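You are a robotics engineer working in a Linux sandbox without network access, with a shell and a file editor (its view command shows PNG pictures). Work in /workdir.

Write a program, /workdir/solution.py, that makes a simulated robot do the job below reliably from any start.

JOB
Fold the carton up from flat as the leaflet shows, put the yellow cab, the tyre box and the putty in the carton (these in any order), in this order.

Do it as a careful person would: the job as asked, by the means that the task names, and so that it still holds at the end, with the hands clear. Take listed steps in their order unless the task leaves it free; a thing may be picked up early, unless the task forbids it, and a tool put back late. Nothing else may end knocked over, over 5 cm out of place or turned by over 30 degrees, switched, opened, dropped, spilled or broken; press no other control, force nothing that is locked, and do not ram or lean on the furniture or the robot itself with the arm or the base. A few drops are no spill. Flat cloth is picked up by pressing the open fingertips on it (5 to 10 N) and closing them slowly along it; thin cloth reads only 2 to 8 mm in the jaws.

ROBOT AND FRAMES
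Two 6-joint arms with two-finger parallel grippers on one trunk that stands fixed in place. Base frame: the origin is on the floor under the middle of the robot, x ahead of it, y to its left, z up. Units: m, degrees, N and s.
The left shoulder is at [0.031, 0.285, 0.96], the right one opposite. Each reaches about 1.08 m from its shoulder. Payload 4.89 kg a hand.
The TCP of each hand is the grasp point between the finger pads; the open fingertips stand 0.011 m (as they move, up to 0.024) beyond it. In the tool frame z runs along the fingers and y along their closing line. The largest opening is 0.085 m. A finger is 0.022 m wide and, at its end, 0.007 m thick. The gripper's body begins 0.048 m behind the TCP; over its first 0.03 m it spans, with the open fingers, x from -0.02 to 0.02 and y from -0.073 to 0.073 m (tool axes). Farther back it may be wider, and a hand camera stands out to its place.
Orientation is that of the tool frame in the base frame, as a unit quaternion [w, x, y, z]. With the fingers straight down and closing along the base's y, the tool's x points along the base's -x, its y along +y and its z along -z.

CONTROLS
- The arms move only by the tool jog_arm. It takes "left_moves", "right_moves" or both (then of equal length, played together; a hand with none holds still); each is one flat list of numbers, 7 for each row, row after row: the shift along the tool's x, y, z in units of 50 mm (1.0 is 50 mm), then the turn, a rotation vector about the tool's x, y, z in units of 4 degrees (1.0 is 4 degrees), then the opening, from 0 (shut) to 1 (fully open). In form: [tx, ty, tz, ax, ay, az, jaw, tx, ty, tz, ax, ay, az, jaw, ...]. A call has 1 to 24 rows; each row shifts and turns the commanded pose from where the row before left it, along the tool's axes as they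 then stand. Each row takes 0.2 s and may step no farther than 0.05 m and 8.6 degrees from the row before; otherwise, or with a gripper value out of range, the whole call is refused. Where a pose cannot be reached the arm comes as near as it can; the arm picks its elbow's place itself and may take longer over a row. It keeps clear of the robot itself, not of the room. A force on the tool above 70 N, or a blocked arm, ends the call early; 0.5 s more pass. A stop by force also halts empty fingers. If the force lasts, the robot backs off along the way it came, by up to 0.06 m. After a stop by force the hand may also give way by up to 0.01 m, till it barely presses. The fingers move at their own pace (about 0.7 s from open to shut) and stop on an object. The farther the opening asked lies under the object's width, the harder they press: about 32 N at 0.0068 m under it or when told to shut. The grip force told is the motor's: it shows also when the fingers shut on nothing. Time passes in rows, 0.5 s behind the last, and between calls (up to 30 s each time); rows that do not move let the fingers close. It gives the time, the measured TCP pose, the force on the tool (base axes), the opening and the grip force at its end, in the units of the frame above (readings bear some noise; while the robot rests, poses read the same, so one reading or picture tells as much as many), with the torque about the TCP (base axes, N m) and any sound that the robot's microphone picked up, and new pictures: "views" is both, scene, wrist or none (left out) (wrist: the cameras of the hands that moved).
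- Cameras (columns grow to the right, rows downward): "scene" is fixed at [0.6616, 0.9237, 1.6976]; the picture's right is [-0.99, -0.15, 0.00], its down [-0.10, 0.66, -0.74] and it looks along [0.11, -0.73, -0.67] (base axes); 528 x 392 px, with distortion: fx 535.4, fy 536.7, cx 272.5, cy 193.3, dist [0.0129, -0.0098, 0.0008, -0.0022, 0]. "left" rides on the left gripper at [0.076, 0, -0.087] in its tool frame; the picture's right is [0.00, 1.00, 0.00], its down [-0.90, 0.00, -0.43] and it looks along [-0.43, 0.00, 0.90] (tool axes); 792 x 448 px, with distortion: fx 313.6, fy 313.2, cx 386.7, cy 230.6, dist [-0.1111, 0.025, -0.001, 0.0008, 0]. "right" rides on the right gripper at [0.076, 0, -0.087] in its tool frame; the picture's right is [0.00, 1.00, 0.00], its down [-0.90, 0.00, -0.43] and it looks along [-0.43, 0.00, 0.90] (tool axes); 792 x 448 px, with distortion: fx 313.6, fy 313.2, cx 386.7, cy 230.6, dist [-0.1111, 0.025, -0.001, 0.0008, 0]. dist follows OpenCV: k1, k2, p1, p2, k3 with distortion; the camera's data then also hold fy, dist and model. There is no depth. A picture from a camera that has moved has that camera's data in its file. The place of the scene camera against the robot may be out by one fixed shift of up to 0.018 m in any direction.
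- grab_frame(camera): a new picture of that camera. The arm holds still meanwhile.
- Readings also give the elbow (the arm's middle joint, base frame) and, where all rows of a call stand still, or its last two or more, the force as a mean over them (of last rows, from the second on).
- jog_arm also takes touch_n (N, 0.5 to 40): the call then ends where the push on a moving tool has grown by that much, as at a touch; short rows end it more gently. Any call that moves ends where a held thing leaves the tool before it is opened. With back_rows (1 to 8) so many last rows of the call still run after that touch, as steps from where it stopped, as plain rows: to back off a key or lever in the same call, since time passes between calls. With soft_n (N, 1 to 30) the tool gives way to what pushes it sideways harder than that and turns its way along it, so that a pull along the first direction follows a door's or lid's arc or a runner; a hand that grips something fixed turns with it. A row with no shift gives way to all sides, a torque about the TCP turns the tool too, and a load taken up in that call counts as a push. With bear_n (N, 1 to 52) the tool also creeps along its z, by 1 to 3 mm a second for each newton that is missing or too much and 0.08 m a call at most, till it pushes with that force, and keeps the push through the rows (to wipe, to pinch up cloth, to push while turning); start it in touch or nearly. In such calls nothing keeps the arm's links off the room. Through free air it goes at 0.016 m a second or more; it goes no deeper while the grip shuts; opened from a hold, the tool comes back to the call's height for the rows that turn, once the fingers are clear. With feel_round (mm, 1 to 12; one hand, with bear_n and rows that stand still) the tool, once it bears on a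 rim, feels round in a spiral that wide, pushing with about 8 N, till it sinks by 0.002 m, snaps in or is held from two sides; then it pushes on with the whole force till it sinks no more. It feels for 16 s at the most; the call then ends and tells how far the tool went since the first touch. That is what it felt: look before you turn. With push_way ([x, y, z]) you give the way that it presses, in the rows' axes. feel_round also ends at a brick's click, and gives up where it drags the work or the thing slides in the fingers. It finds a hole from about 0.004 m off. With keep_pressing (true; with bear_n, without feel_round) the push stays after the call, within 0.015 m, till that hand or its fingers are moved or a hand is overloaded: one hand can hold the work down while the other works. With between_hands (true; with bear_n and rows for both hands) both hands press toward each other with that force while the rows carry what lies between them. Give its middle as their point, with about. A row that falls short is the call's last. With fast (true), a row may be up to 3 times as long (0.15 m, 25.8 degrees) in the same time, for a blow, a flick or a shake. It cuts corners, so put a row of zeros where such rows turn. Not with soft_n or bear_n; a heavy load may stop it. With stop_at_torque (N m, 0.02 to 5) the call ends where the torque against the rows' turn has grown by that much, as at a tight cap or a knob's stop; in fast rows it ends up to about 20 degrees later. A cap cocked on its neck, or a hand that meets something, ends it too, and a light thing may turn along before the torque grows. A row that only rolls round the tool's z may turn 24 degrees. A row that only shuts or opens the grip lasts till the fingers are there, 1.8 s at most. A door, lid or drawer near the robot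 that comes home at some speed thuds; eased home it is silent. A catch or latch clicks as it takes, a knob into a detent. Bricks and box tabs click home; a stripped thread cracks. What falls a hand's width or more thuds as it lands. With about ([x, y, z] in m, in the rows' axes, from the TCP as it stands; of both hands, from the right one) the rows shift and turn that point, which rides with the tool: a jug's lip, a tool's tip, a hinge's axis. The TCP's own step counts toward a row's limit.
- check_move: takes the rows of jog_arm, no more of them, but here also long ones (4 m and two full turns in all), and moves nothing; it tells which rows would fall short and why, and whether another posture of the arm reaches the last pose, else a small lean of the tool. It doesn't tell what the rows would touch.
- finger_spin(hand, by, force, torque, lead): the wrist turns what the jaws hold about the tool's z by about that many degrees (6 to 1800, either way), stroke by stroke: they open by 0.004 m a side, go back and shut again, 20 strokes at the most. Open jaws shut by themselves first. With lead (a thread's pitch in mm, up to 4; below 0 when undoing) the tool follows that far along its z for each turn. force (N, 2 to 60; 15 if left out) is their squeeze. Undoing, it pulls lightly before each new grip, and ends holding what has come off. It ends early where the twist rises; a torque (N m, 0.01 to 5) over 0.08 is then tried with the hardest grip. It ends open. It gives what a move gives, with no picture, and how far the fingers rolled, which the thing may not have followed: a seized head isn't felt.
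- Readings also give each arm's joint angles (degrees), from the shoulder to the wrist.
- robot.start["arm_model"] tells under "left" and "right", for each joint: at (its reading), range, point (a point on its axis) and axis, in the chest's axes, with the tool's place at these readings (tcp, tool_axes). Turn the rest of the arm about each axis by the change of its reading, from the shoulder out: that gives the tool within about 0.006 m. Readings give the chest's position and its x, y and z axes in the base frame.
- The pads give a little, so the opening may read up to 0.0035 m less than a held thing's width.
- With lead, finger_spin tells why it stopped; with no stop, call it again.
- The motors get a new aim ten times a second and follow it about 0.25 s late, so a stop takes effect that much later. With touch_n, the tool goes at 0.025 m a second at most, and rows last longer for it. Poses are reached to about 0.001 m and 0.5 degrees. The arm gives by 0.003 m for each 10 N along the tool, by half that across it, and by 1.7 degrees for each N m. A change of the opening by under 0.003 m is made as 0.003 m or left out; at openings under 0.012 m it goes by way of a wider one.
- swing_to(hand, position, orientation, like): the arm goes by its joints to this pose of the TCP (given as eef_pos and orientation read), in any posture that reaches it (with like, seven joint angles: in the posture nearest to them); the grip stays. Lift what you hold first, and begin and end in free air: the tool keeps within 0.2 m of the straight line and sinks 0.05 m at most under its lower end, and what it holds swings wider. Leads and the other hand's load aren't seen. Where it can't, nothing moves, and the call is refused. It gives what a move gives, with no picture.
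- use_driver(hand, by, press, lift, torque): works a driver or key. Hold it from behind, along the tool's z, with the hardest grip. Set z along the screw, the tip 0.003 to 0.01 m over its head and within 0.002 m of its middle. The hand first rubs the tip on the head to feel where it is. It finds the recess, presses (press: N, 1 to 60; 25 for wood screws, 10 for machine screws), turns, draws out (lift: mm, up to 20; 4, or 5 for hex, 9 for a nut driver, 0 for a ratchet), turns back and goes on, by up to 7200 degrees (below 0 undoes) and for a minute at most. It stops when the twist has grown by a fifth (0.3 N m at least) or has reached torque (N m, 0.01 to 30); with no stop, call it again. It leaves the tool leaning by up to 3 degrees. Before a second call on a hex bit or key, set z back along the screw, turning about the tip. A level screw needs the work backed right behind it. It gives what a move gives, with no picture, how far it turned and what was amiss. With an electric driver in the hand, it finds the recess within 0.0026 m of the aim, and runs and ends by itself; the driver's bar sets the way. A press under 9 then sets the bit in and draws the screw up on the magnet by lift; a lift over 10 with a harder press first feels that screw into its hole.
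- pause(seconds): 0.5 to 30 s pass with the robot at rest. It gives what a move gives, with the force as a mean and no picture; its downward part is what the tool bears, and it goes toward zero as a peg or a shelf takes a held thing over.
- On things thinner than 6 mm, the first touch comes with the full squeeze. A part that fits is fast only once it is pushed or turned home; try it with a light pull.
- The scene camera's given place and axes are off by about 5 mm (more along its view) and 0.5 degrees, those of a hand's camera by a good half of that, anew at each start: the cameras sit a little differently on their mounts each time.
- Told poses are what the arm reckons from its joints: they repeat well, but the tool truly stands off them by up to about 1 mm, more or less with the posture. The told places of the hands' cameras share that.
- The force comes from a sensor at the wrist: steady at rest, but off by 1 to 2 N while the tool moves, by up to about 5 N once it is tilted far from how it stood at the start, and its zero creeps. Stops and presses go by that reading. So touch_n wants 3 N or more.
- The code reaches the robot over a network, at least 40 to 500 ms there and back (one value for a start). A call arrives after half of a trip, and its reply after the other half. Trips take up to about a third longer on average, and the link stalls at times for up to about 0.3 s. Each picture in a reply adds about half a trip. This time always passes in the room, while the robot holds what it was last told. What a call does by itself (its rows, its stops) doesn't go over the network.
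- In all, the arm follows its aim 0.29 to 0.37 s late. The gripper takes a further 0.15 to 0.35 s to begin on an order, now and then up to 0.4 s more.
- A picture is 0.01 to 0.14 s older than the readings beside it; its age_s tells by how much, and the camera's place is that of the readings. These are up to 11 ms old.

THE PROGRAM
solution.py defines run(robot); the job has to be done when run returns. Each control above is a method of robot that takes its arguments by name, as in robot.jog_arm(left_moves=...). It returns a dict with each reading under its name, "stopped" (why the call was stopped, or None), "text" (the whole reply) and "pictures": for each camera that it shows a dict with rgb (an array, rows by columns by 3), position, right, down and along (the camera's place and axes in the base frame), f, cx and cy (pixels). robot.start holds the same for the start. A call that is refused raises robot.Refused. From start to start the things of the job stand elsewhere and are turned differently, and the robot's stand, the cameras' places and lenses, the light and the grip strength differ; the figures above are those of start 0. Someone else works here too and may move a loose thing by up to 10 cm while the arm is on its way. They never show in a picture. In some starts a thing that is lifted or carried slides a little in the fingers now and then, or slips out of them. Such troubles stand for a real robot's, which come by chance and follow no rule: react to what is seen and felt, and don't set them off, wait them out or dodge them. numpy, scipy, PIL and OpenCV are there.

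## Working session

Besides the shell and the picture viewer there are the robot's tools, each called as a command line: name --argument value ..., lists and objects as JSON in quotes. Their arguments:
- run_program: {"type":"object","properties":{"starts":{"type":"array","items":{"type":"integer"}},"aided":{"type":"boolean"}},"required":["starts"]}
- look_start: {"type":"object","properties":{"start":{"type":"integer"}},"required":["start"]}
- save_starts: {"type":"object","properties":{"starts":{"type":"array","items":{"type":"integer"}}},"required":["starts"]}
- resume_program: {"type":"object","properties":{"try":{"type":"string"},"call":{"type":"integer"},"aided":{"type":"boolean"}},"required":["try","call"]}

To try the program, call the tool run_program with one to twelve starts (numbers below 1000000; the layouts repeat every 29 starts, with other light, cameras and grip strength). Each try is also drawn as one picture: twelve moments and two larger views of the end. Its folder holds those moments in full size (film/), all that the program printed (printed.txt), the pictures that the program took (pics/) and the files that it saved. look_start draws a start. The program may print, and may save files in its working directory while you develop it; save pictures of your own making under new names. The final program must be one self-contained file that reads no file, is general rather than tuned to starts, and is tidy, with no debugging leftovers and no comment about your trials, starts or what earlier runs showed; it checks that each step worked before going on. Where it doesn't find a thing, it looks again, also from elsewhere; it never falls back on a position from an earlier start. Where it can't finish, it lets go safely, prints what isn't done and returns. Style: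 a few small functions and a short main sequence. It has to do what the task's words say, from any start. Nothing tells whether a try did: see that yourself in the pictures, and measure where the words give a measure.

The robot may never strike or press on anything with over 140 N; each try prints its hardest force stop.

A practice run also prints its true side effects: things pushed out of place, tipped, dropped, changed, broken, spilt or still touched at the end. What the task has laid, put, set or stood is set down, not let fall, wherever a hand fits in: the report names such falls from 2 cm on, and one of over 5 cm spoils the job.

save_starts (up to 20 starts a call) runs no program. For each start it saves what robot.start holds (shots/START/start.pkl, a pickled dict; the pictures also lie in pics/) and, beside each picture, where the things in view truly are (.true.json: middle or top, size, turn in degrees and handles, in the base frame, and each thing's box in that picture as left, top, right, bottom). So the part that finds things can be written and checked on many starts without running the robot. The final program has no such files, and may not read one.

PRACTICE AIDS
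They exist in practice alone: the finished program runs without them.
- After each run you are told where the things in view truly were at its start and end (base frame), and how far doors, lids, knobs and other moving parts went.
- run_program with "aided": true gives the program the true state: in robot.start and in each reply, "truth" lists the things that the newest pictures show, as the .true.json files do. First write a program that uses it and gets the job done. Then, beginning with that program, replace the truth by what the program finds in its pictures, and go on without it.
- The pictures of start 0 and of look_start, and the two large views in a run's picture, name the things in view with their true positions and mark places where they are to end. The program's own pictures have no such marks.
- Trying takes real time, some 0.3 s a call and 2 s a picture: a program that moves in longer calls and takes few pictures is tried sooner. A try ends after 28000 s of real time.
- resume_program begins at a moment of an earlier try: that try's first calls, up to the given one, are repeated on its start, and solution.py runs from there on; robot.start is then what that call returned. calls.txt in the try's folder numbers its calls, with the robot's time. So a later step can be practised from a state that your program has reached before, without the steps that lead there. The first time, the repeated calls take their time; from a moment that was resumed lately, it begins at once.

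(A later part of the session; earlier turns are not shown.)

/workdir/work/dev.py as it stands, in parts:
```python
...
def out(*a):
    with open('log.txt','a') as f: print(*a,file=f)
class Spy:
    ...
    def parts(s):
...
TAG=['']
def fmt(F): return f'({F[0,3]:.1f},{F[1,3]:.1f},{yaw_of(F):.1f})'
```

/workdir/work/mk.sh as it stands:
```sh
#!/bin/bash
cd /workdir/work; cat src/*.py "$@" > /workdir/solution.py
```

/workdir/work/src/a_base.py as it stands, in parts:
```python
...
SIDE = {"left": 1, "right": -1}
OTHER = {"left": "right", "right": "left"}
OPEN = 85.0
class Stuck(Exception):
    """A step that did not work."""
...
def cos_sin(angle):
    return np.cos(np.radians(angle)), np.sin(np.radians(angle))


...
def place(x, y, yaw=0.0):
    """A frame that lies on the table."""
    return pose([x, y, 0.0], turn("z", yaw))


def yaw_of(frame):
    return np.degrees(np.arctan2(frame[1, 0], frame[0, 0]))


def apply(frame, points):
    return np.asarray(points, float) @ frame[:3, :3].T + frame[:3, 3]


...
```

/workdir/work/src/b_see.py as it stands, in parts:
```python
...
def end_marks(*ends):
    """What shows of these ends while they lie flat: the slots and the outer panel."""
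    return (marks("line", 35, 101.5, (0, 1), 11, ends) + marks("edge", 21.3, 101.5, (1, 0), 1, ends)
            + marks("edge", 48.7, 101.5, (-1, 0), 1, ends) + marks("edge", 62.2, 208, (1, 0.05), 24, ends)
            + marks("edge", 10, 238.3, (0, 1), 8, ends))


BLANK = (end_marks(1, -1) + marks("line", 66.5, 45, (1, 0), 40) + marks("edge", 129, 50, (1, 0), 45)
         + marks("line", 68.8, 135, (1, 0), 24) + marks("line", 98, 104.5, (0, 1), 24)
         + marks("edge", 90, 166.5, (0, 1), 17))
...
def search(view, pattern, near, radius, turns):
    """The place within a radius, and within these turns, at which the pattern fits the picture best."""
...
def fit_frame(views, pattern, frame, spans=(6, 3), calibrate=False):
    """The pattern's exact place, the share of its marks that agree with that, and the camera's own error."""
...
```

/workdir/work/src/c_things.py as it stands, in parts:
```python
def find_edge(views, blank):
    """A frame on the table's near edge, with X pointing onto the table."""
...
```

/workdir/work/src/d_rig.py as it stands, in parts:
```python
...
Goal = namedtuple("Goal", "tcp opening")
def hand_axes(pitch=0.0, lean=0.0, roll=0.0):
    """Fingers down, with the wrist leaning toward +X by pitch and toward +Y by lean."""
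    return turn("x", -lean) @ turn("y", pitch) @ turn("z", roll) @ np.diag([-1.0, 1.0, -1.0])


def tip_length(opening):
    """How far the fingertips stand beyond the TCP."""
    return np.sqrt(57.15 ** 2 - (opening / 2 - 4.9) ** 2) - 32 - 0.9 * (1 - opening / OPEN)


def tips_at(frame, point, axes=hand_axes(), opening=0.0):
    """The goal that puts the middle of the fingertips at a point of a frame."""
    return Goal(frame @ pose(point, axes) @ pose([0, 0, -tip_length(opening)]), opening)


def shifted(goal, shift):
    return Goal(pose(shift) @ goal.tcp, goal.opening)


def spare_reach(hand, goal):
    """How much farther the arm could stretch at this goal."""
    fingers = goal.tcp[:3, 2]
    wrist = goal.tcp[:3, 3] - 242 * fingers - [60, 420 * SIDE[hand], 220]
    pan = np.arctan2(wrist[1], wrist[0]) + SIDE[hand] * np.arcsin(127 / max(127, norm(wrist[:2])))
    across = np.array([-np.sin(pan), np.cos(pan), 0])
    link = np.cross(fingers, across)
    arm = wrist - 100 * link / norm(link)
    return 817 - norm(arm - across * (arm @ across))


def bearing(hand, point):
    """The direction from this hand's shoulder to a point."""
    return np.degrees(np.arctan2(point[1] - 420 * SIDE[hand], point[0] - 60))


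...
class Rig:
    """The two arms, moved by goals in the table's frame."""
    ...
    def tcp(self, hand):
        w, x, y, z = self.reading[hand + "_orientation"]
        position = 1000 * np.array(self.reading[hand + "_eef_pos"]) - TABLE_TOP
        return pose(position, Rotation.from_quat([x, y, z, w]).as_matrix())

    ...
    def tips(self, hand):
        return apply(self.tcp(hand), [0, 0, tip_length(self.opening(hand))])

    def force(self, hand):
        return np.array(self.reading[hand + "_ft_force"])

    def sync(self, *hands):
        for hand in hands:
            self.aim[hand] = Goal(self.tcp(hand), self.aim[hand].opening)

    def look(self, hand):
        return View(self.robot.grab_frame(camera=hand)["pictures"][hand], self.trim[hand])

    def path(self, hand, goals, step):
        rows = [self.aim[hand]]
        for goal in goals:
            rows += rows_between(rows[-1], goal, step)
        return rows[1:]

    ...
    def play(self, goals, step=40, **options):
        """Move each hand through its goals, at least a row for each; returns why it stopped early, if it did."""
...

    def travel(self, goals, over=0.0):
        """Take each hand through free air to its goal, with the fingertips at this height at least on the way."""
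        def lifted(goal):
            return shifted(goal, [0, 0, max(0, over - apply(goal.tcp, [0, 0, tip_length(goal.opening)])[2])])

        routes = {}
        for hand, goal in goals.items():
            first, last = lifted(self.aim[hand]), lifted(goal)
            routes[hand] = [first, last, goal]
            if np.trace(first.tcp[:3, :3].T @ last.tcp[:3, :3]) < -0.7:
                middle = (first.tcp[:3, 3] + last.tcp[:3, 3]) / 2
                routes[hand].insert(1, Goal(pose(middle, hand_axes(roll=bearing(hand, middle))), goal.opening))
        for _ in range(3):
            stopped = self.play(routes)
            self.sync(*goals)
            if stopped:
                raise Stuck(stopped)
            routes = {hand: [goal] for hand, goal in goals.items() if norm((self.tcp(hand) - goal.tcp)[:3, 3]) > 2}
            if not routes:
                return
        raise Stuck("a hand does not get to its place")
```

```bash
cd /workdir/runs; for r in 012 013 015 019 028; do echo "== $r"; cut -c1-200 ${r}_start9/log.txt | head -34; done
```

```text
== 012
dragged [0.657 0.067 0.74 ] 1.6768216683981727 9.6
dragged [0.647 0.069 0.74 ] 0.5045421520134212 16.1
[10] hold back: F [-5.9 -2.3 23.7] wB=-0.0 C [0. 1. 2.] yaw 0 tilt 0
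[13] V: F [-2.3 -1.3 -1.9] wB=58.3 wF=4.6 C [33.  1. 59.] yaw -1 tilt 59
[14] V down: F [-0.8 -1.1 -0.6] wB=25.6 wF=1.3 C [ 8.  1. 31.] yaw -1 tilt 26
[16] V free: F [ 1.2 -0.   0.3] wB=25.2 wF=1.0 C [ 2. -0.  1.] yaw 0 tilt 0
[18] hold: F [-7.2 -2.3 30. ]  C [ 1. -0.  1.] yaw -0 tilt 0
[20] wall: F [-5.8 -0.2  1.6] wF=133.3 wB=25.2 eLF=-0.1 eLB=0.0 C [ 2. -0.  1.] yaw -1 tilt 0
[21] held: F [-5.  -0.6  1.6] wF=133.5 wB=25.2 eLF=-0.1 eLB=0.0 C [ 2. -0.  1.] yaw -1 tilt 0
[23] free: F [-1.1 -0.9 -1.1] wF=77.6 wB=25.2 eLF=-0.1 eLB=0.0 C [ 2. -0.  1.] yaw -1 tilt 0
[27] hold: F [-6.9 -2.3 29.8]  C [0. 0. 1.] yaw -0 tilt 0
[30] wall: F [4.3 0.3 3.3] wF=77.6 wB=135.3 eLF=-0.1 eLB=-1.4 C [0. 0. 1.] yaw -0 tilt 0
[31] held: F [ 4.2 -0.2  2.4] wF=77.6 wB=135.9 eLF=-0.1 eLB=-2.8 C [0. 0. 1.] yaw -0 tilt 0
[33] free: F [-0.8  0.2  0.5] wF=77.6 wB=79.2 eLF=-0.1 eLB=-1.2 C [0. 0. 1.] yaw -0 tilt 0
[36] end t=98.2 | L tip [106.2  49.8  91.1] F [-1.1  0.3  0.5] w 0.0 | R tip [ -6.9 -44.8  89.5] F [ 1.1 -0.2  0.1] w 0.0
      C [0. 0. 1.] yaw -0 tilt 0 L1=0 L2=0 R1=0 R2=0 R3=-0 eLB=-1 eLF=-0 eRB=-1 eRF=-0 wB=79 wF=78
== 013
[3] hold: F [-4.1 -1.6 19.4]  C [0. 0. 1.] yaw -0 tilt 0
[5] ear: F [-0.5  0.5  0.1] eLF=143.0 wF=73.6 C [ 1. -0.  1.] yaw -0 tilt 0
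[6] held: F [-0.4  0.1 -0.1] eLF=142.9 wF=73.4 C [ 1. -0.  1.] yaw -0 tilt 0
[8] free: F [-1.   0.1 -0.8] eLF=83.6 wF=71.5 C [ 1. -0.  1.] yaw -0 tilt 0
[10] ear: F [-1.6  2.2  1. ] eLB=141.5 wB=75.7 C [ 1. -0.  1.] yaw -0 tilt 0
[11] held: F [-1.5  1.8  1. ] eLB=141.0 wB=75.4 C [ 1. -0.  1.] yaw -0 tilt 0
[13] free: F [-0.6  0.9  0.2] eLB=82.3 wB=73.1 C [ 1. -0.  1.] yaw -0 tilt 0
[16] end t=146.1 | L tip [ 41.7 131.9  95. ] F [-0.7  0.9  0.2] w 0.0 | R tip [ -0.7 -34.3  89.7] F [ 1.6 -0.1 -0.2] w 0.0
      C [0. 0. 1.] yaw -0 tilt 0 L1=0 L2=0 L3=-0 R1=0 R2=0 eLB=82 eLF=84 eRB=-1 eRF=-0 wB=73 wF=72
[19] hold: F [-5.8  0.7 19.1]  C [0. 0. 1.] yaw -0 tilt 0
[21] ear: F [ 1.  -0.9  0.6] eRF=141.3 wF=74.2 C [ 1. -0.  1.] yaw -0 tilt 0
[22] held: F [ 1.  -0.4  0.5] eRF=141.3 wF=74.1 C [ 1. -0.  1.] yaw -0 tilt 0
[24] free: F [ 0.6 -0.3  0.3] eRF=82.6 wF=72.1 C [ 1. -0.  1.] yaw -0 tilt 0
[26] ear: F [-0.7 -0.4  0.9] eRB=140.3 wB=75.8 C [ 1. -0.  1.] yaw -0 tilt 0
[27] held: F [-0.4 -0.3  0.7] eRB=140.0 wB=75.5 C [ 1. -0.  1.] yaw -0 tilt 0
[29] free: F [ 0.4  0.2 -0.1] eRB=81.8 wB=73.7 C [ 1. -0.  1.] yaw -0 tilt 0
[32] end t=196.1 | L tip [ 0.2 34.3 90.2] F [-1.2  0.3  0.2] w 0.0 | R tip [  41.9 -131.5   94.7] F [0.  0.2 0.2] w 0.0
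      C [ 1. -0.  1.] yaw -0 tilt 0 L1=0 L2=0 R1=0 R2=0 R3=-0 eLB=82 eLF=84 eRB=82 eRF=83 wB=74 wF=72
== 015
[2] hold: F [-4.6 -0.7 29.1]  C [0. 0. 1.] yaw -0 tilt 0
[4] under tip [ -63. -216.  -21.] w 0.0: F [ 1.6 -0.2  1.8] R1=0.0 R2=0.1 R3=-0.0 eRF=82.6 eRB=81.8 wF=72.1 wB=73.7 C [0. 0. 1.] yaw -0 tilt 0
[5] top tip [ -55. -140.   99.] w 0.0: F [ 1.4 -1.1  1.8] R1=75.3 R2=5.6 R3=4.6 eRF=84.2 eRB=84.6 wF=72.1 wB=73.7 C [ 1. -0.  1.] yaw 1 tilt 0
[6] back tip [ -55. -215.   13.] w 0.0: F [ 1.3 -0.1  1.8] R1=38.1 R2=1.3 R3=1.4 eRF=82.6 eRB=81.8 wF=72.1 wB=73.7 C [ 1. -0.  1.] yaw 1 tilt 0
[7] free tip [ -85. -215.   14.] w 0.0: F [ 1.7 -0.2  1.4] R1=38.1 R2=1.3 R3=1.4 eRF=82.6 eRB=81.8 wF=72.1 wB=73.7 C [ 1. -0.  1.] yaw 1 tilt 0
[8] behind tip [   0. -228.   29.] w 0.0: F [ 1.5 -0.2  0.9] R1=38.1 R2=1.3 R3=1.4 eRF=82.6 eRB=81.8 wF=72.1 wB=73.7 C [0. 0. 1.] yaw 0 tilt 0
[9] up tip [  -0. -122.  114.] w 0.0: F [ 0.2 -1.   0.2] R1=84.2 R2=5.4 R3=4.6 eRF=87.5 eRB=87.6 wF=72.1 wB=73.7 C [0. 0. 1.] yaw 0 tilt 0
[10] phi 30 tip [ -1. -88. 109.] w 0.0: F [-0.6 -1.1  1.8] R1=93.4 R2=13.1 R3=11.6 eRF=100.5 eRB=101.5 wF=72.1 wB=73.7 C [0. 0. 1.] yaw 0 tilt 0
[11] phi 60 tip [ -0. -78.  97.] w 0.0: F [-0.4 -0.6  3.1] R1=94.9 R2=25.0 R3=13.8 eRF=105.7 eRB=107.1 wF=72.1 wB=73.7 C [0. 0. 1.] yaw 0 tilt 0
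[12] phi 90 tip [ -0. -72.  77.] w 0.0: F [-1.   1.1  5.9] R1=94.1 R2=38.5 R3=32.5 eRF=103.2 eRB=104.0 wF=71.9 wB=73.6 C [0. 0. 1.] yaw 0 tilt 0
== 019
[3] free tip [ -0. -72.  77.] w 0.0: F [-0.2 -0.3  3.4] R1=93.6 R2=38.5 R3=33.7 eRF=101.9 eRB=102.4 wF=72.1 wB=73.5 C [0. 0. 1.] yaw 0 tilt 0
[4] on tip [  0. 108.  68.] w 85.0: F [-1.   1.3  3.9] L1=0.0 L2=0.1 L3=-0.0 eLF=83.6 eLB=82.2 wF=None wB=73.4 C [0. 0. 1.] yaw 0 tilt 0
[5] close 69 tip [  1. 108.  65.] w 69.4: F [-0.8  0.7  6.6] L1=0.0 L2=0.1 L3=None eLF=83.7 eLB=82.2 wF=80.1 wB=79.9 C [0. 0. 1.] yaw 0 tilt 0
[6] close 53 tip [  0. 108.  60.] w 52.6: F [0. 0. 6.] L1=0.0 L2=0.1 L3=None eLF=83.8 eLB=82.3 wF=87.6 wB=88.3 C [0. 0. 1.] yaw 0 tilt 0
[7] keep tip [  1. 108.  57.] w 55.4: F [ 1.3  0.3 10. ] L1=0.0 L2=0.1 L3=None eLF=83.8 eLB=82.3 wF=92.0 wB=92.0 C [0. 0. 1.] yaw 0 tilt 0
[7] other tip [ -0. -72.  77.] w 0.0: F [-0.  -0.9  2.2] R1=90.4 R2=44.3 R3=32.6 eRF=90.0 eRB=90.0 wF=92.0 wB=92.0 C [0. 0. 1.] yaw 0 tilt 0
[8] open tip [  0. -94.  75.] w 43.7: F [0.7 0.5 2.5] R1=88.6 R2=50.5 R3=31.3 eRF=90.0 eRB=90.0 wF=None wB=92.0 C [0. 0. 1.] yaw 0 tilt 0
[9] z 67 tip [  0. -93.  67.] w 43.7: F [0.3 1.1 3.1] R1=87.8 R2=60.8 R3=32.5 eRF=90.0 eRB=90.0 wF=None wB=92.0 C [0. 0. 1.] yaw 0 tilt 0
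[10] z 59 tip [ -0. -93.  60.] w 43.7: F [0.4 0.8 4.7] R1=87.7 R2=68.1 R3=35.1 eRF=89.5 eRB=89.5 wF=91.6 wB=91.6 C [0. 0. 1.] yaw 0 tilt 0
[11] z 51 tip [ -0. -94.  51.] w 43.7: F [0.1 0.1 4.2] R1=87.9 R2=78.8 R3=37.2 eRF=89.5 eRB=89.5 wF=91.3 wB=91.3 C [0. 0. 1.] yaw 0 tilt 0
[12] z 43 tip [  0. -93.  43.] w 43.7: F [-0.1  0.8  3.9] R1=87.9 R2=79.0 R3=48.0 eRF=89.5 eRB=89.5 wF=91.3 wB=91.3 C [0. 0. 1.] yaw 0 tilt 0
[13] z 35 tip [ -1. -93.  36.] w 43.7: F [-0.3  1.3  3.4] R1=87.9 R2=79.0 R3=56.2 eRF=None eRB=89.5 wF=91.3 wB=91.3 C [0. 0. 1.] yaw 0 tilt 0
[14] w 36 tip [ -1. -94.  34.] w 37.1: F [0.  3.6 1.3] R1=87.8 R2=79.0 R3=62.0 eRF=None eRB=89.5 wF=91.3 wB=91.3 C [0. 0. 1.] yaw 0 tilt 0
    grip 1.0
[15] w 30 tip [ -0. -97.  33.] w 30.8: F [-0.7  3.9  0.6] R1=87.7 R2=79.3 R3=68.1 eRF=None eRB=89.5 wF=91.3 wB=91.3 C [0. 0. 1.] yaw 0 tilt 0
    grip 1.6
[16] w 24 tip [ -1. -99.  34.] w 25.0: F [0.7 4.5 0.2] R1=88.2 R2=78.1 R3=76.2 eRF=None eRB=89.5 wF=91.3 wB=91.3 C [0. 0. 1.] yaw 0 tilt 0
    grip 2.1
[17] w 18 tip [  -1. -101.   33.] w 19.1: F [-0.6  3.8  0.3] R1=88.7 R2=76.3 R3=86.4 eRF=None eRB=89.6 wF=91.3 wB=91.3 C [-1.  0.  2.] yaw 0 tilt 0
    grip 2.8
[18] w 14 tip [  -1. -103.   33.] w 14.8: F [1.  1.9 0.1] R1=89.2 R2=76.2 R3=94.4 eRF=None eRB=89.6 wF=91.2 wB=91.2 C [-1. -1.  2.] yaw 0 tilt 0 STOP stopped in row 3 (right hand): the held thing left
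    grip 1.5
[19] w 10 tip [  -0. -104.   35.] w 13.7: F [-0.7  5.1 -0.3] R1=89.3 R2=74.5 R3=97.6 eRF=89.6 eRB=89.6 wF=None wB=91.2 C [-0. -2.  2.] yaw 0 tilt 1
    grip 9.2
== 028
[1] open tip [  0. -93.  75.] w 43.7: F [0.7 1.  2.4] R1=88.2 R2=50.6 R3=31.8 eRF=89.5 eRB=None wF=88.5 wB=89.1 C [0. 0. 1.] yaw 0 tilt 0
[2] z 35 tip [  0. -93.  35.] w 43.7: F [-0.7  1.3  3. ] R1=90.1 R2=99.1 R3=33.4 eRF=89.7 eRB=None wF=88.6 wB=89.2 C [0. 0. 1.] yaw 0 tilt 0
[3] low tip [  0. -95.  13.] w 34.3: F [-0.4  2.3  2.6] R1=90.0 R2=99.3 R3=56.8 eRF=89.7 eRB=None wF=88.6 wB=89.2 C [0. 0. 1.] yaw 0 tilt 0
[4] w 30 grip 0.9 tip [ -0. -95.  12.] w 30.8: F [-0.3  2.3  1.2] R1=90.0 R2=99.2 R3=58.8 eRF=89.6 eRB=None wF=88.6 wB=89.2 C [0. 0. 1.] yaw 0 tilt 0
[5] w 26 grip 1.9 tip [  0. -97.  12.] w 26.9: F [-0.3  3.2  0.3] R1=89.5 R2=98.6 R3=62.0 eRF=89.6 eRB=None wF=88.6 wB=89.3 C [-0. -1.  1.] yaw 0 tilt 0
[6] w 22 grip 8.6 tip [  0. -99.  12.] w 25.7: F [-0.7  3.1  0.4] R1=89.1 R2=96.4 R3=65.3 eRF=89.5 eRB=None wF=88.6 wB=89.3 C [-0. -2.  2.] yaw 0 tilt 0
[7] w 18 grip 10.9 tip [   0. -101.   12.] w 22.2: F [-0.9  0.1  1. ] R1=89.0 R2=86.6 R3=79.1 eRF=89.5 eRB=None wF=88.6 wB=89.3 C [-0. -3.  2.] yaw 0 tilt 0
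[8] w 14 grip 13.9 tip [   1. -102.   13.] w 19.9: F [-0.7  3.   0.8] R1=89.0 R2=80.8 R3=87.7 eRF=89.5 eRB=None wF=88.6 wB=89.3 C [-0. -3.  2.] yaw 0 tilt 0
[9] w 10 grip 13.0 tip [   0. -106.   12.] w 9.4: F [-0.8 -2.7  0.9] R1=89.9 R2=71.7 R3=108.4 eRF=89.6 eRB=None wF=88.6 wB=89.6 C [-0. -2.  1.] yaw 0 tilt 0
[10] w 6 grip 12.6 tip [   0. -106.   12.] w 9.4: F [-0.9 -2.5  0.7] R1=89.9 R2=71.8 R3=108.3 eRF=89.6 eRB=None wF=88.6 wB=89.6 C [-0. -2.  1.] yaw 0 tilt 0
[11] w 13 grip 0.2 tip [   0. -105.   12.] w 12.9: F [-0.1  0.2  0.5] R1=89.7 R2=78.5 R3=100.7 eRF=89.6 eRB=None wF=88.7 wB=89.6 C [-0. -2.  2.] yaw 0 tilt 0
[12] w 16 grip 0.0 tip [  -0. -105.   12.] w 15.6: F [-0.2  0.8  0.4] R1=89.7 R2=78.9 R3=100.4 eRF=89.6 eRB=None wF=88.7 wB=89.6 C [-0. -2.  1.] yaw 0 tilt 0
[13] w 19 grip 0.0 tip [  -0. -105.   13.] w 18.7: F [-0.2  0.7  0.3] R1=89.7 R2=79.2 R3=100.1 eRF=89.6 eRB=None wF=88.7 wB=89.6 C [-0. -2.  1.] yaw 0 tilt 0
[14] w 40 grip 0.0 tip [  -0. -105.   12.] w 39.8: F [-0.8  0.5  0.5] R1=89.6 R2=79.4 R3=99.8 eRF=89.6 eRB=None wF=88.7 wB=89.6 C [-0. -2.  1.] yaw 0 tilt 0
[15] up tip [  0. -50.  99.] w 39.8: F [-0.9  0.2  0.3] R1=89.6 R2=79.6 R3=99.6 eRF=89.6 eRB=None wF=88.7 wB=89.6 C [-0. -2.  2.] yaw 0 tilt 0
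```

```bash
cd /workdir/work; cat > src/e_fold.py <<'EOF'


# ---------------------------------------------------------------- folding

INSET = 44.0
FINGERS = np.array([[a * x, b * y, z] for x, y, z in ((9, 7, 0), (11, 13, -10), (11, 13, -24))
                    for a in (-1, 1) for b in (-1, 1)])


def fold_place(edge):
    """Where both arms can work on the carton while its near side overhangs the table's edge."""
    for y in range(500, -500, -5):
        spot = edge @ place(INSET, y)
        if spot[1, 3] <= 220 and spare_reach("right", tips_at(spot, [45, -70, 95], hand_axes(6, -10))) > 25:
            return spot
    raise Stuck("no part of the table's edge is in reach")


def press(rig, hand, goal, force, **options):
    """Set the fingertips down at the goal and bear on what lies there."""
    rig.travel({hand: shifted(goal, [0, 0, 22])}, over=90)
    rig.move(hand, [shifted(goal, [0, 0, 9])])
    rig.sync(hand)
    rig.move(hand, [rig.aim[hand]] * 8, bear_n=force, push_way=list(-goal.tcp[2, :3]), **options)
    if rig.force(hand)[2] < force / 2 or abs(rig.tcp(hand)[2, 3] - goal.tcp[2, 3]) > 9:
        raise Stuck("the fingers do not bear on the carton")


def let_go(rig, hand):
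    rig.sync(hand)
    rig.move(hand, [shifted(rig.aim[hand], [0, 0, 20])], step=5)
    rig.rise(hand, 100)


def look_over(rig, hand, carton, pattern):
    """Find the carton anew from above, with the other hand aside."""
    side = SIDE[hand]
    aside = tips_at(carton, [0, -260 * side, 170], hand_axes(0, -20 * side))
    for height in (150, 230, 190):
        rig.travel({hand: tips_at(carton, [0, 50 * side, height], hand_axes(0, height / 15 * side)),
                    OTHER[hand]: aside}, over=130)
        view = rig.look(hand)
        found, share, _ = fit_frame([view], pattern, carton, (8, 3))
        if share < 0.5:
            found, share, _ = fit_frame([view], pattern, search(view, pattern, carton, 130, np.arange(-40, 41, 2)))
        if share >= 0.5:
            return found
    raise Stuck("the carton is not to be found")


def bring(rig, hand, carton, pattern, target, within=5.0):
    """Draw the carton over the table by its floor till it stands at the target."""
    for _ in range(6):
        carton = look_over(rig, hand, carton, pattern)
        if np.all(np.abs(apply(inv(target) @ carton, [[0, 215, 0], [0, -215, 0]])[:, 0]) < within) \
                and norm((carton - target)[:2, 3]) < 12:
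            return carton
        drawer = max(SIDE, key=lambda h: min(spare_reach(h, tips_at(at, [0, 0, 90])) for at in (carton, target)))
        rig.travel({OTHER[drawer]: tips_at(carton, [0, -260 * SIDE[drawer], 170], hand_axes(0, -20 * SIDE[drawer]))})
        press(rig, drawer, tips_at(carton, [0, 0, 3], opening=OPEN), 10)
        rig.move(drawer, [Goal(target @ inv(carton) @ rig.aim[drawer].tcp, OPEN)], step=15, bear_n=10)
        let_go(rig, drawer)
        carton = target
    raise Stuck("the carton does not slide to its place")


def hold_floor(rig, hand, carton, force, opening=0.0):
    side = SIDE[hand]
    goal = tips_at(carton, [0, 35 * side, 3], hand_axes(0, 20 * side, -90 * side), opening)
    press(rig, hand, goal, force, keep_pressing=True)


def behind_flap(hinge, outward, length, angle, tilt, depth):
    """The X and z of fingertips that bear on a long flap's outer face, this deep past its free edge."""
    (c, s), (ct, st) = cos_sin(angle), cos_sin(tilt)
    along, off = np.array([outward * c, s]), np.array([outward * s, -c])
    to_wrist, face = np.array([outward * st, ct]), np.array([-outward * ct, st])
    if angle < 90 - tilt:
        return [hinge, 1.5] + length * along + 1.5 * off - 11 * face - depth * to_wrist
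    return [hinge, 1.5] + (length - depth + 5) * along + 6.5 * off - 6 * face - 5 * to_wrist


def against(carton, point, normal, axes):
    """The goal at which the shut fingers just touch a face of the carton."""
    return tips_at(carton, point + normal * np.max(FINGERS @ axes.T @ -normal), axes)


def crease_far_wall(rig, carton):
    """Hold the far wall down and swing the rest up against it, so that the wall stays lifted."""
    def lifting(angle):
        x, z = behind_flap(66.5, -1, 196.5, angle, 45, 20)
        return tips_at(carton, [x, 40, z], hand_axes(-45, 10))

    press(rig, "right", tips_at(carton, [90, -40, 3], hand_axes(0, -25, 90)), 25, keep_pressing=True)
    swing = [lifting(angle) for angle in range(-4, 61, 4)]
    rig.travel({"left": shifted(swing[0], -45 * carton[:3, 0])}, over=50)
    rig.move("left", swing + swing[-1:] * 12 + swing[::-2])
    let_go(rig, "right")
    rig.move("left", [shifted(swing[0], -45 * carton[:3, 0])])


def fold_wall(rig, carton, outward):
    """Fold a long wall well past upright, so that it still stands when it has sprung back."""
    def pushing(angle):
        tilt = np.interp(angle, [40, 125], [45, 8]) if outward < 0 else 8
        depth = np.interp(angle, [30, 70], [20 if outward < 0 else 24, 14])
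        x, z = behind_flap(66.5 * outward, outward, 63.5, angle, tilt, depth)
        return tips_at(carton, [x, 50, z], hand_axes(outward * tilt, 15))

    press(rig, "right", tips_at(carton, [-8 * outward, -45, 3], hand_axes(0, -25)), 30, keep_pressing=True)
    swing = [pushing(angle) for angle in np.linspace(-10 if outward < 0 else 24, 134, 23)]
    rig.travel({"left": shifted(swing[0], (35 if outward < 0 else 15) * outward * carton[:3, 0])}, over=95)
    rig.move("left", swing)
    note(rig, "wall", "left")
    rig.move("left", swing[-1:] * 23)
    note(rig, "wall held", "left")
    rig.move("left", [pushing(angle) for angle in np.linspace(134, 62, 8)])
    rig.rise("left", 95)
    note(rig, "wall free", "left")
    let_go(rig, "right")


def fold_ear(rig, hand, carton, outward, wall_angle):
    """Fold an ear of a standing wall inward, well past square."""
    side, (c, s) = SIDE[hand], cos_sin(wall_angle)
    up, inward, endward = np.array([outward * c, 0, s]), np.array([-outward * s, 0, c]), np.array([0, side, 0])

    def pushing(angle):
        c, s = cos_sin(angle)
        normal = s * endward - c * inward
        point = [66.5 * outward, 105 * side, 1.5] + 36 * up + 40 * (c * endward + s * inward) + 1.5 * normal
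        return against(carton, point, normal, hand_axes(6 * outward, 10 * side))

    rig.travel({hand: pushing(-14)}, over=95)
    rig.move(hand, [pushing(angle) for angle in np.linspace(-8, 148, 20)] + [pushing(148)] * 23)
    note(rig, "ear held", hand)
    rig.move(hand, [pushing(angle) for angle in np.linspace(148, 72, 8)])
    rig.rise(hand, 95)
    note(rig, "ear free", hand)


def end_face(side, angle, bend, reach):
    """A point this far out on the outer face of an end's inner wall, and that face's normal."""
    outer, ridge, inner, normal = (np.array([0, *cos_sin(a)]) * [0, side, 1]
                                   for a in (angle, angle + bend / 2, angle + bend, angle + bend - 90))
    return [0, 108.2 * side, 1.5] + 63.1 * outer + 6.9 * ridge + reach * inner + 1.5 * normal, normal


def lift_end(rig, hand, carton):
    """Hook an end up from below, where it overhangs the table, so that it stays lifted."""
    side = SIDE[hand]
    axes = hand_axes(-45, 10 * side)

    def hooking(angle):
        point, normal = end_face(side, angle, 0, 38)
        depth = (np.interp(angle, [0, 15], [7, 14]) - 7.8) / axes[0, 2]
        return tips_at(carton, point + [-62, 0, 0] + normal * (np.abs(cos_sin(angle)) @ [15.5, 10]) + depth * axes[:, 2], axes)

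    clear = -30 * carton[:3, 0]
    rig.travel({hand: shifted(hooking(-3), clear)}, over=100)
    rig.move(hand, [hooking(-3)], step=10)
    note(rig, "under", hand)
    rig.move(hand, [hooking(angle) for angle in np.linspace(0, 80, 18)] + [hooking(80)] * 6)
    note(rig, "top", hand)
    rig.move(hand, [hooking(angle) for angle in np.linspace(80, 20, 7)] + [shifted(hooking(20), clear)])
    note(rig, "lifted", hand)


def raise_end(rig, hand, carton):
    """Push an end upright against the ears and bend its inner wall over them."""
    side = SIDE[hand]

    def pushing(angle, bend, reach, lean):
        return against(carton, *end_face(side, angle, bend, reach), hand_axes(0, lean * side))

    start, away = pushing(25, 0, 50, 35), 30 * side * carton[:3, 1]
    rig.move(hand, [shifted(rig.aim[hand], away + [0, 0, 30]), shifted(start, away + [0, 0, 10]), start])
    rig.sync(hand)
    rig.move(hand, [pushing(a, 0, np.interp(a, [30, 70], [50, 42]), np.interp(a, [45, 90], [35, 8]))
                    for a in np.linspace(29, 90, 16)])
    note(rig, "up", hand)
    rig.move(hand, [pushing(np.interp(b, [0, 20, 60, 90], [90, 94, 88, 86]), b, 42 - 0.07 * b, np.interp(b, [0, 60], [8, 0]))
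                    for b in range(5, 91, 5)])
    note(rig, "over", hand)


def draw_walls_in(rig, hand, carton):
    """Close the fingers on the two ears of an end, which sets both long walls upright."""
    side = SIDE[hand]

    def at(z, opening):
        return tips_at(carton, [0, 108 * side, z], hand_axes(roll=-90 * side), opening)

    rig.travel({hand: at(80, OPEN)}, over=95)
    rig.move(hand, [at(66, OPEN)], step=4)
    rig.move(hand, [at(np.interp(w, [53, 85], [57, 66]), w) for w in range(81, 52, -4) for _ in range(2)])
    note(rig, "walls in", hand)


def tuck_end(rig, hand, carton):
    """Wipe the inner wall down with one finger, and squeeze it against the outer wall."""
    def at(inner, z, opening):
        return tips_at(carton, [0, SIDE[hand] * (inner + max(opening, 10) / 2), z], opening=opening)

    rig.move(hand, [at(72, 75, w) for w in (5, 10, 10, 15, 20, 20, 25, 30, 30, 35, 40, 42, 42)])
    note(rig, "open", hand)
    rig.move(hand, [at(72, 35, 42), at(75, 27, 38), at(76, 23, 38), at(78, 19, 34), at(79, 13, 34)], step=4.4)
    note(rig, "low", hand)
    for opening in (26, 18, 14, 10, 6):
        rig.move(hand, [at(110.5 - max(opening, 10), 13, opening)] * 3)
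    note(rig, "squeezed", hand)
    for opening in (13, 16, 19, 40):
        rig.move(hand, [at(105 - opening / 2, 13, opening)] * 3)
    rig.rise(hand, 90)
    note(rig, "tucked", hand)


def lock_end(rig, hand, carton):
    """Press on an end's ridge till its tabs click into the floor's slots."""
    press(rig, hand, tips_at(carton, [0, 103 * SIDE[hand], 64]), 20)
    rig.move(hand, [rig.aim[hand]] * 10, bear_n=20)
    note(rig, "ridge", hand)
    let_go(rig, hand)


def fold_carton(rig, carton, target):
    carton = bring(rig, "left", carton, BLANK, target, 3)
    crease_far_wall(rig, carton)
    note(rig, "creased", "left")
    for outward in (-1, 1):
        carton = bring(rig, "right", carton, end_marks(1, -1), target)
        fold_wall(rig, carton, outward)
    for hand in SIDE:
        carton = bring(rig, OTHER[hand], carton, end_marks(1, -1), target)
        hold_floor(rig, OTHER[hand], carton, 20)
        for outward in (-1, 1):
            fold_ear(rig, hand, carton, outward, 78)
        let_go(rig, OTHER[hand])
    for hand, flat_ends in (("right", (1, -1)), ("left", (1,))):
        holder = OTHER[hand]
        carton = bring(rig, holder, carton, end_marks(*flat_ends), target)
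        hold_floor(rig, holder, carton, 30, 60)
        lift_end(rig, hand, carton)
        raise_end(rig, hand, carton)
        let_go(rig, holder)
        if len(flat_ends) > 1:
            draw_walls_in(rig, holder, carton)
        else:
            rig.travel({holder: tips_at(carton, [0, 200 * SIDE[holder], 150])})
        tuck_end(rig, hand, carton)
        rig.rise(holder, 100)
        lock_end(rig, hand, carton)
    return carton
EOF
python - <<'EOF'
p='src/d_rig.py'; s=open(p).read()
s=s.replace('''    def travel(self, goals, over=0.0):
        """Take each hand through free air to its goal, with the fingertips at this height at least on the way."""
        def lifted(goal):
            return shifted(goal, [0, 0, max(0, over - apply(goal.tcp, [0, 0, tip_length(goal.opening)])[2])])

        routes = {}
        for hand, goal in goals.items():
            first, last = lifted(self.aim[hand]), lifted(goal)
''','''    def move(self, hand, goals, step=40, **options):
        stopped = self.play({hand: goals}, step, **options)
        if stopped:
            raise Stuck(stopped)

    def rise(self, hand, height):
        self.move(hand, [lifted(self.aim[hand], height)])

    def travel(self, goals, over=0.0):
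        """Take each hand through free air to its goal, with the fingertips at this height at least on the way."""
        routes = {}
        for hand, goal in goals.items():
            first, last = lifted(self.aim[hand], over), lifted(goal, over)
''')
s=s.replace('''def spare_reach(''','''def lifted(goal, height):
    return shifted(goal, [0, 0, max(0, height - apply(goal.tcp, [0, 0, tip_length(goal.opening)])[2])])


def spare_reach(''')
open(p,'w').write(s)
EOF
cat >> dev.py <<'EOF'
def note(rig,tag,h):
    s=rig.robot
    if not s.T: return
    C=s.carton(); out(f"[{s.n}] {tag}: tip {apply(inv(C),rig.tips(h))} F {C[:3,:3].T@rig.force(h)} w {rig.opening(h):.0f} g {rig.reading[h+'_gripper_force']} C{fmt(C)} {s.parts()}")
_look_over=look_over
def look_over(rig,hand,carton,pattern):
    TAG.append('over'); F=_look_over(rig,hand,carton,pattern)
    if rig.robot.T: out(f'[{rig.robot.n}] t={rig.reading["clock"]} look {hand}',fmt(F),'err',fmt(inv(rig.robot.carton())@F))
    return F
EOF
cat > src/g_survey.py <<'EOF'


# ---------------------------------------------------------------- the job

def handy(hand, frame, point, roll=0.0):
    """Open fingers at a point, leaning toward the shoulder no more than the reach asks."""
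    spot = apply(frame, point)
    for tilt in range(0, 60, 5):
        axes = hand_axes(-tilt, 0, roll + yaw_of(frame) - bearing(hand, spot))
        goal = tips_at(place(*spot[:2], bearing(hand, spot)), [0, 0, spot[2]], axes, OPEN)
        if spare_reach(hand, goal) > 20:
            break
    return goal


def find_blank(rig):
    for spot in ((700, 250), (800, 150), (700, 50)):
        rig.travel({"left": handy("left", place(*spot), [0, 0, 300])})
        view = rig.look("left")
        blank, share, _ = fit_frame([view], BLANK, search(view, BLANK, place(800, 150), 300, np.arange(-90, 90, 2)))
        if share > 0.4:
            return blank
    raise Stuck("the flat carton is not in sight")


def calibrate(rig, hand, blank):
    """Learn how a hand's camera really sits, from three looks at the flat carton."""
    views, middle = [], blank[:2, 3] - [0, 60 * (hand == "right")]
    for roll in (-70, 0, 70):
        rig.travel({hand: handy(hand, place(*middle, bearing(hand, middle)), [0, 0, 210], roll)}, over=210)
        views.append(rig.look(hand))
    blank = search(views[1], BLANK, blank, 130, np.arange(-40, 41, 2))
    blank, share, rig.trim[hand] = fit_frame(views, BLANK, blank, (12, 6, 3), calibrate=True)
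    return blank, share, views
EOF
cat > e1.py <<'EOF'
def run(robot):
    spy=Spy(robot); rig=Rig(spy)
    try:
        rig.travel({'right':tips_at(place(650,-300),[0,0,300],opening=85)})
        TAG.append('find'); c=find_blank(rig); TAG.append('calib')
        c,q,V=calibrate(rig,'left',c); out('calib',fmt(c),fmt(spy.carton()),q,np.round(rig.trim['left'],2),spy.r['clock'])
        rig.travel({'left':tips_at(place(600,420),[0,0,300],opening=85)})
        c2,q,V2=calibrate(rig,'right',c); out('calib',fmt(c2),fmt(spy.carton()),q,np.round(rig.trim['right'],2),spy.r['clock'])
        TAG.append('survey'); S=[]
        for x in (860,700):
            rig.travel({'right':handy('right',place(x,-200),[0,0,300])}); S.append(rig.look('right'))
        edge=find_edge(V+V2+S,c); T=fold_place(edge); out('edge',fmt(edge),'target',fmt(T))
        c=fold_carton(rig,c,T)
        TAG.append('tray')
        for h in SIDE:
            s=SIDE[h]; rig.travel({h:tips_at(c,[0,50*s,150],hand_axes(0,10*s)),OTHER[h]:tips_at(c,[0,-260*s,170],hand_axes(0,-20*s))},over=130); rig.look(h)
        note(rig,'end','left')
    except Stuck as e:
        out('STUCK',e); import traceback; out(traceback.format_exc()[-700:])
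        TAG.append('stuck'); rig.look('left'); rig.look('right'); note(rig,'stuck','left'); note(rig,'stuck','right')
EOF
./mk.sh dev.py e1.py; python -c "import sys; sys.path.insert(0,'/workdir'); import solution"
```

```text
(no output)
```

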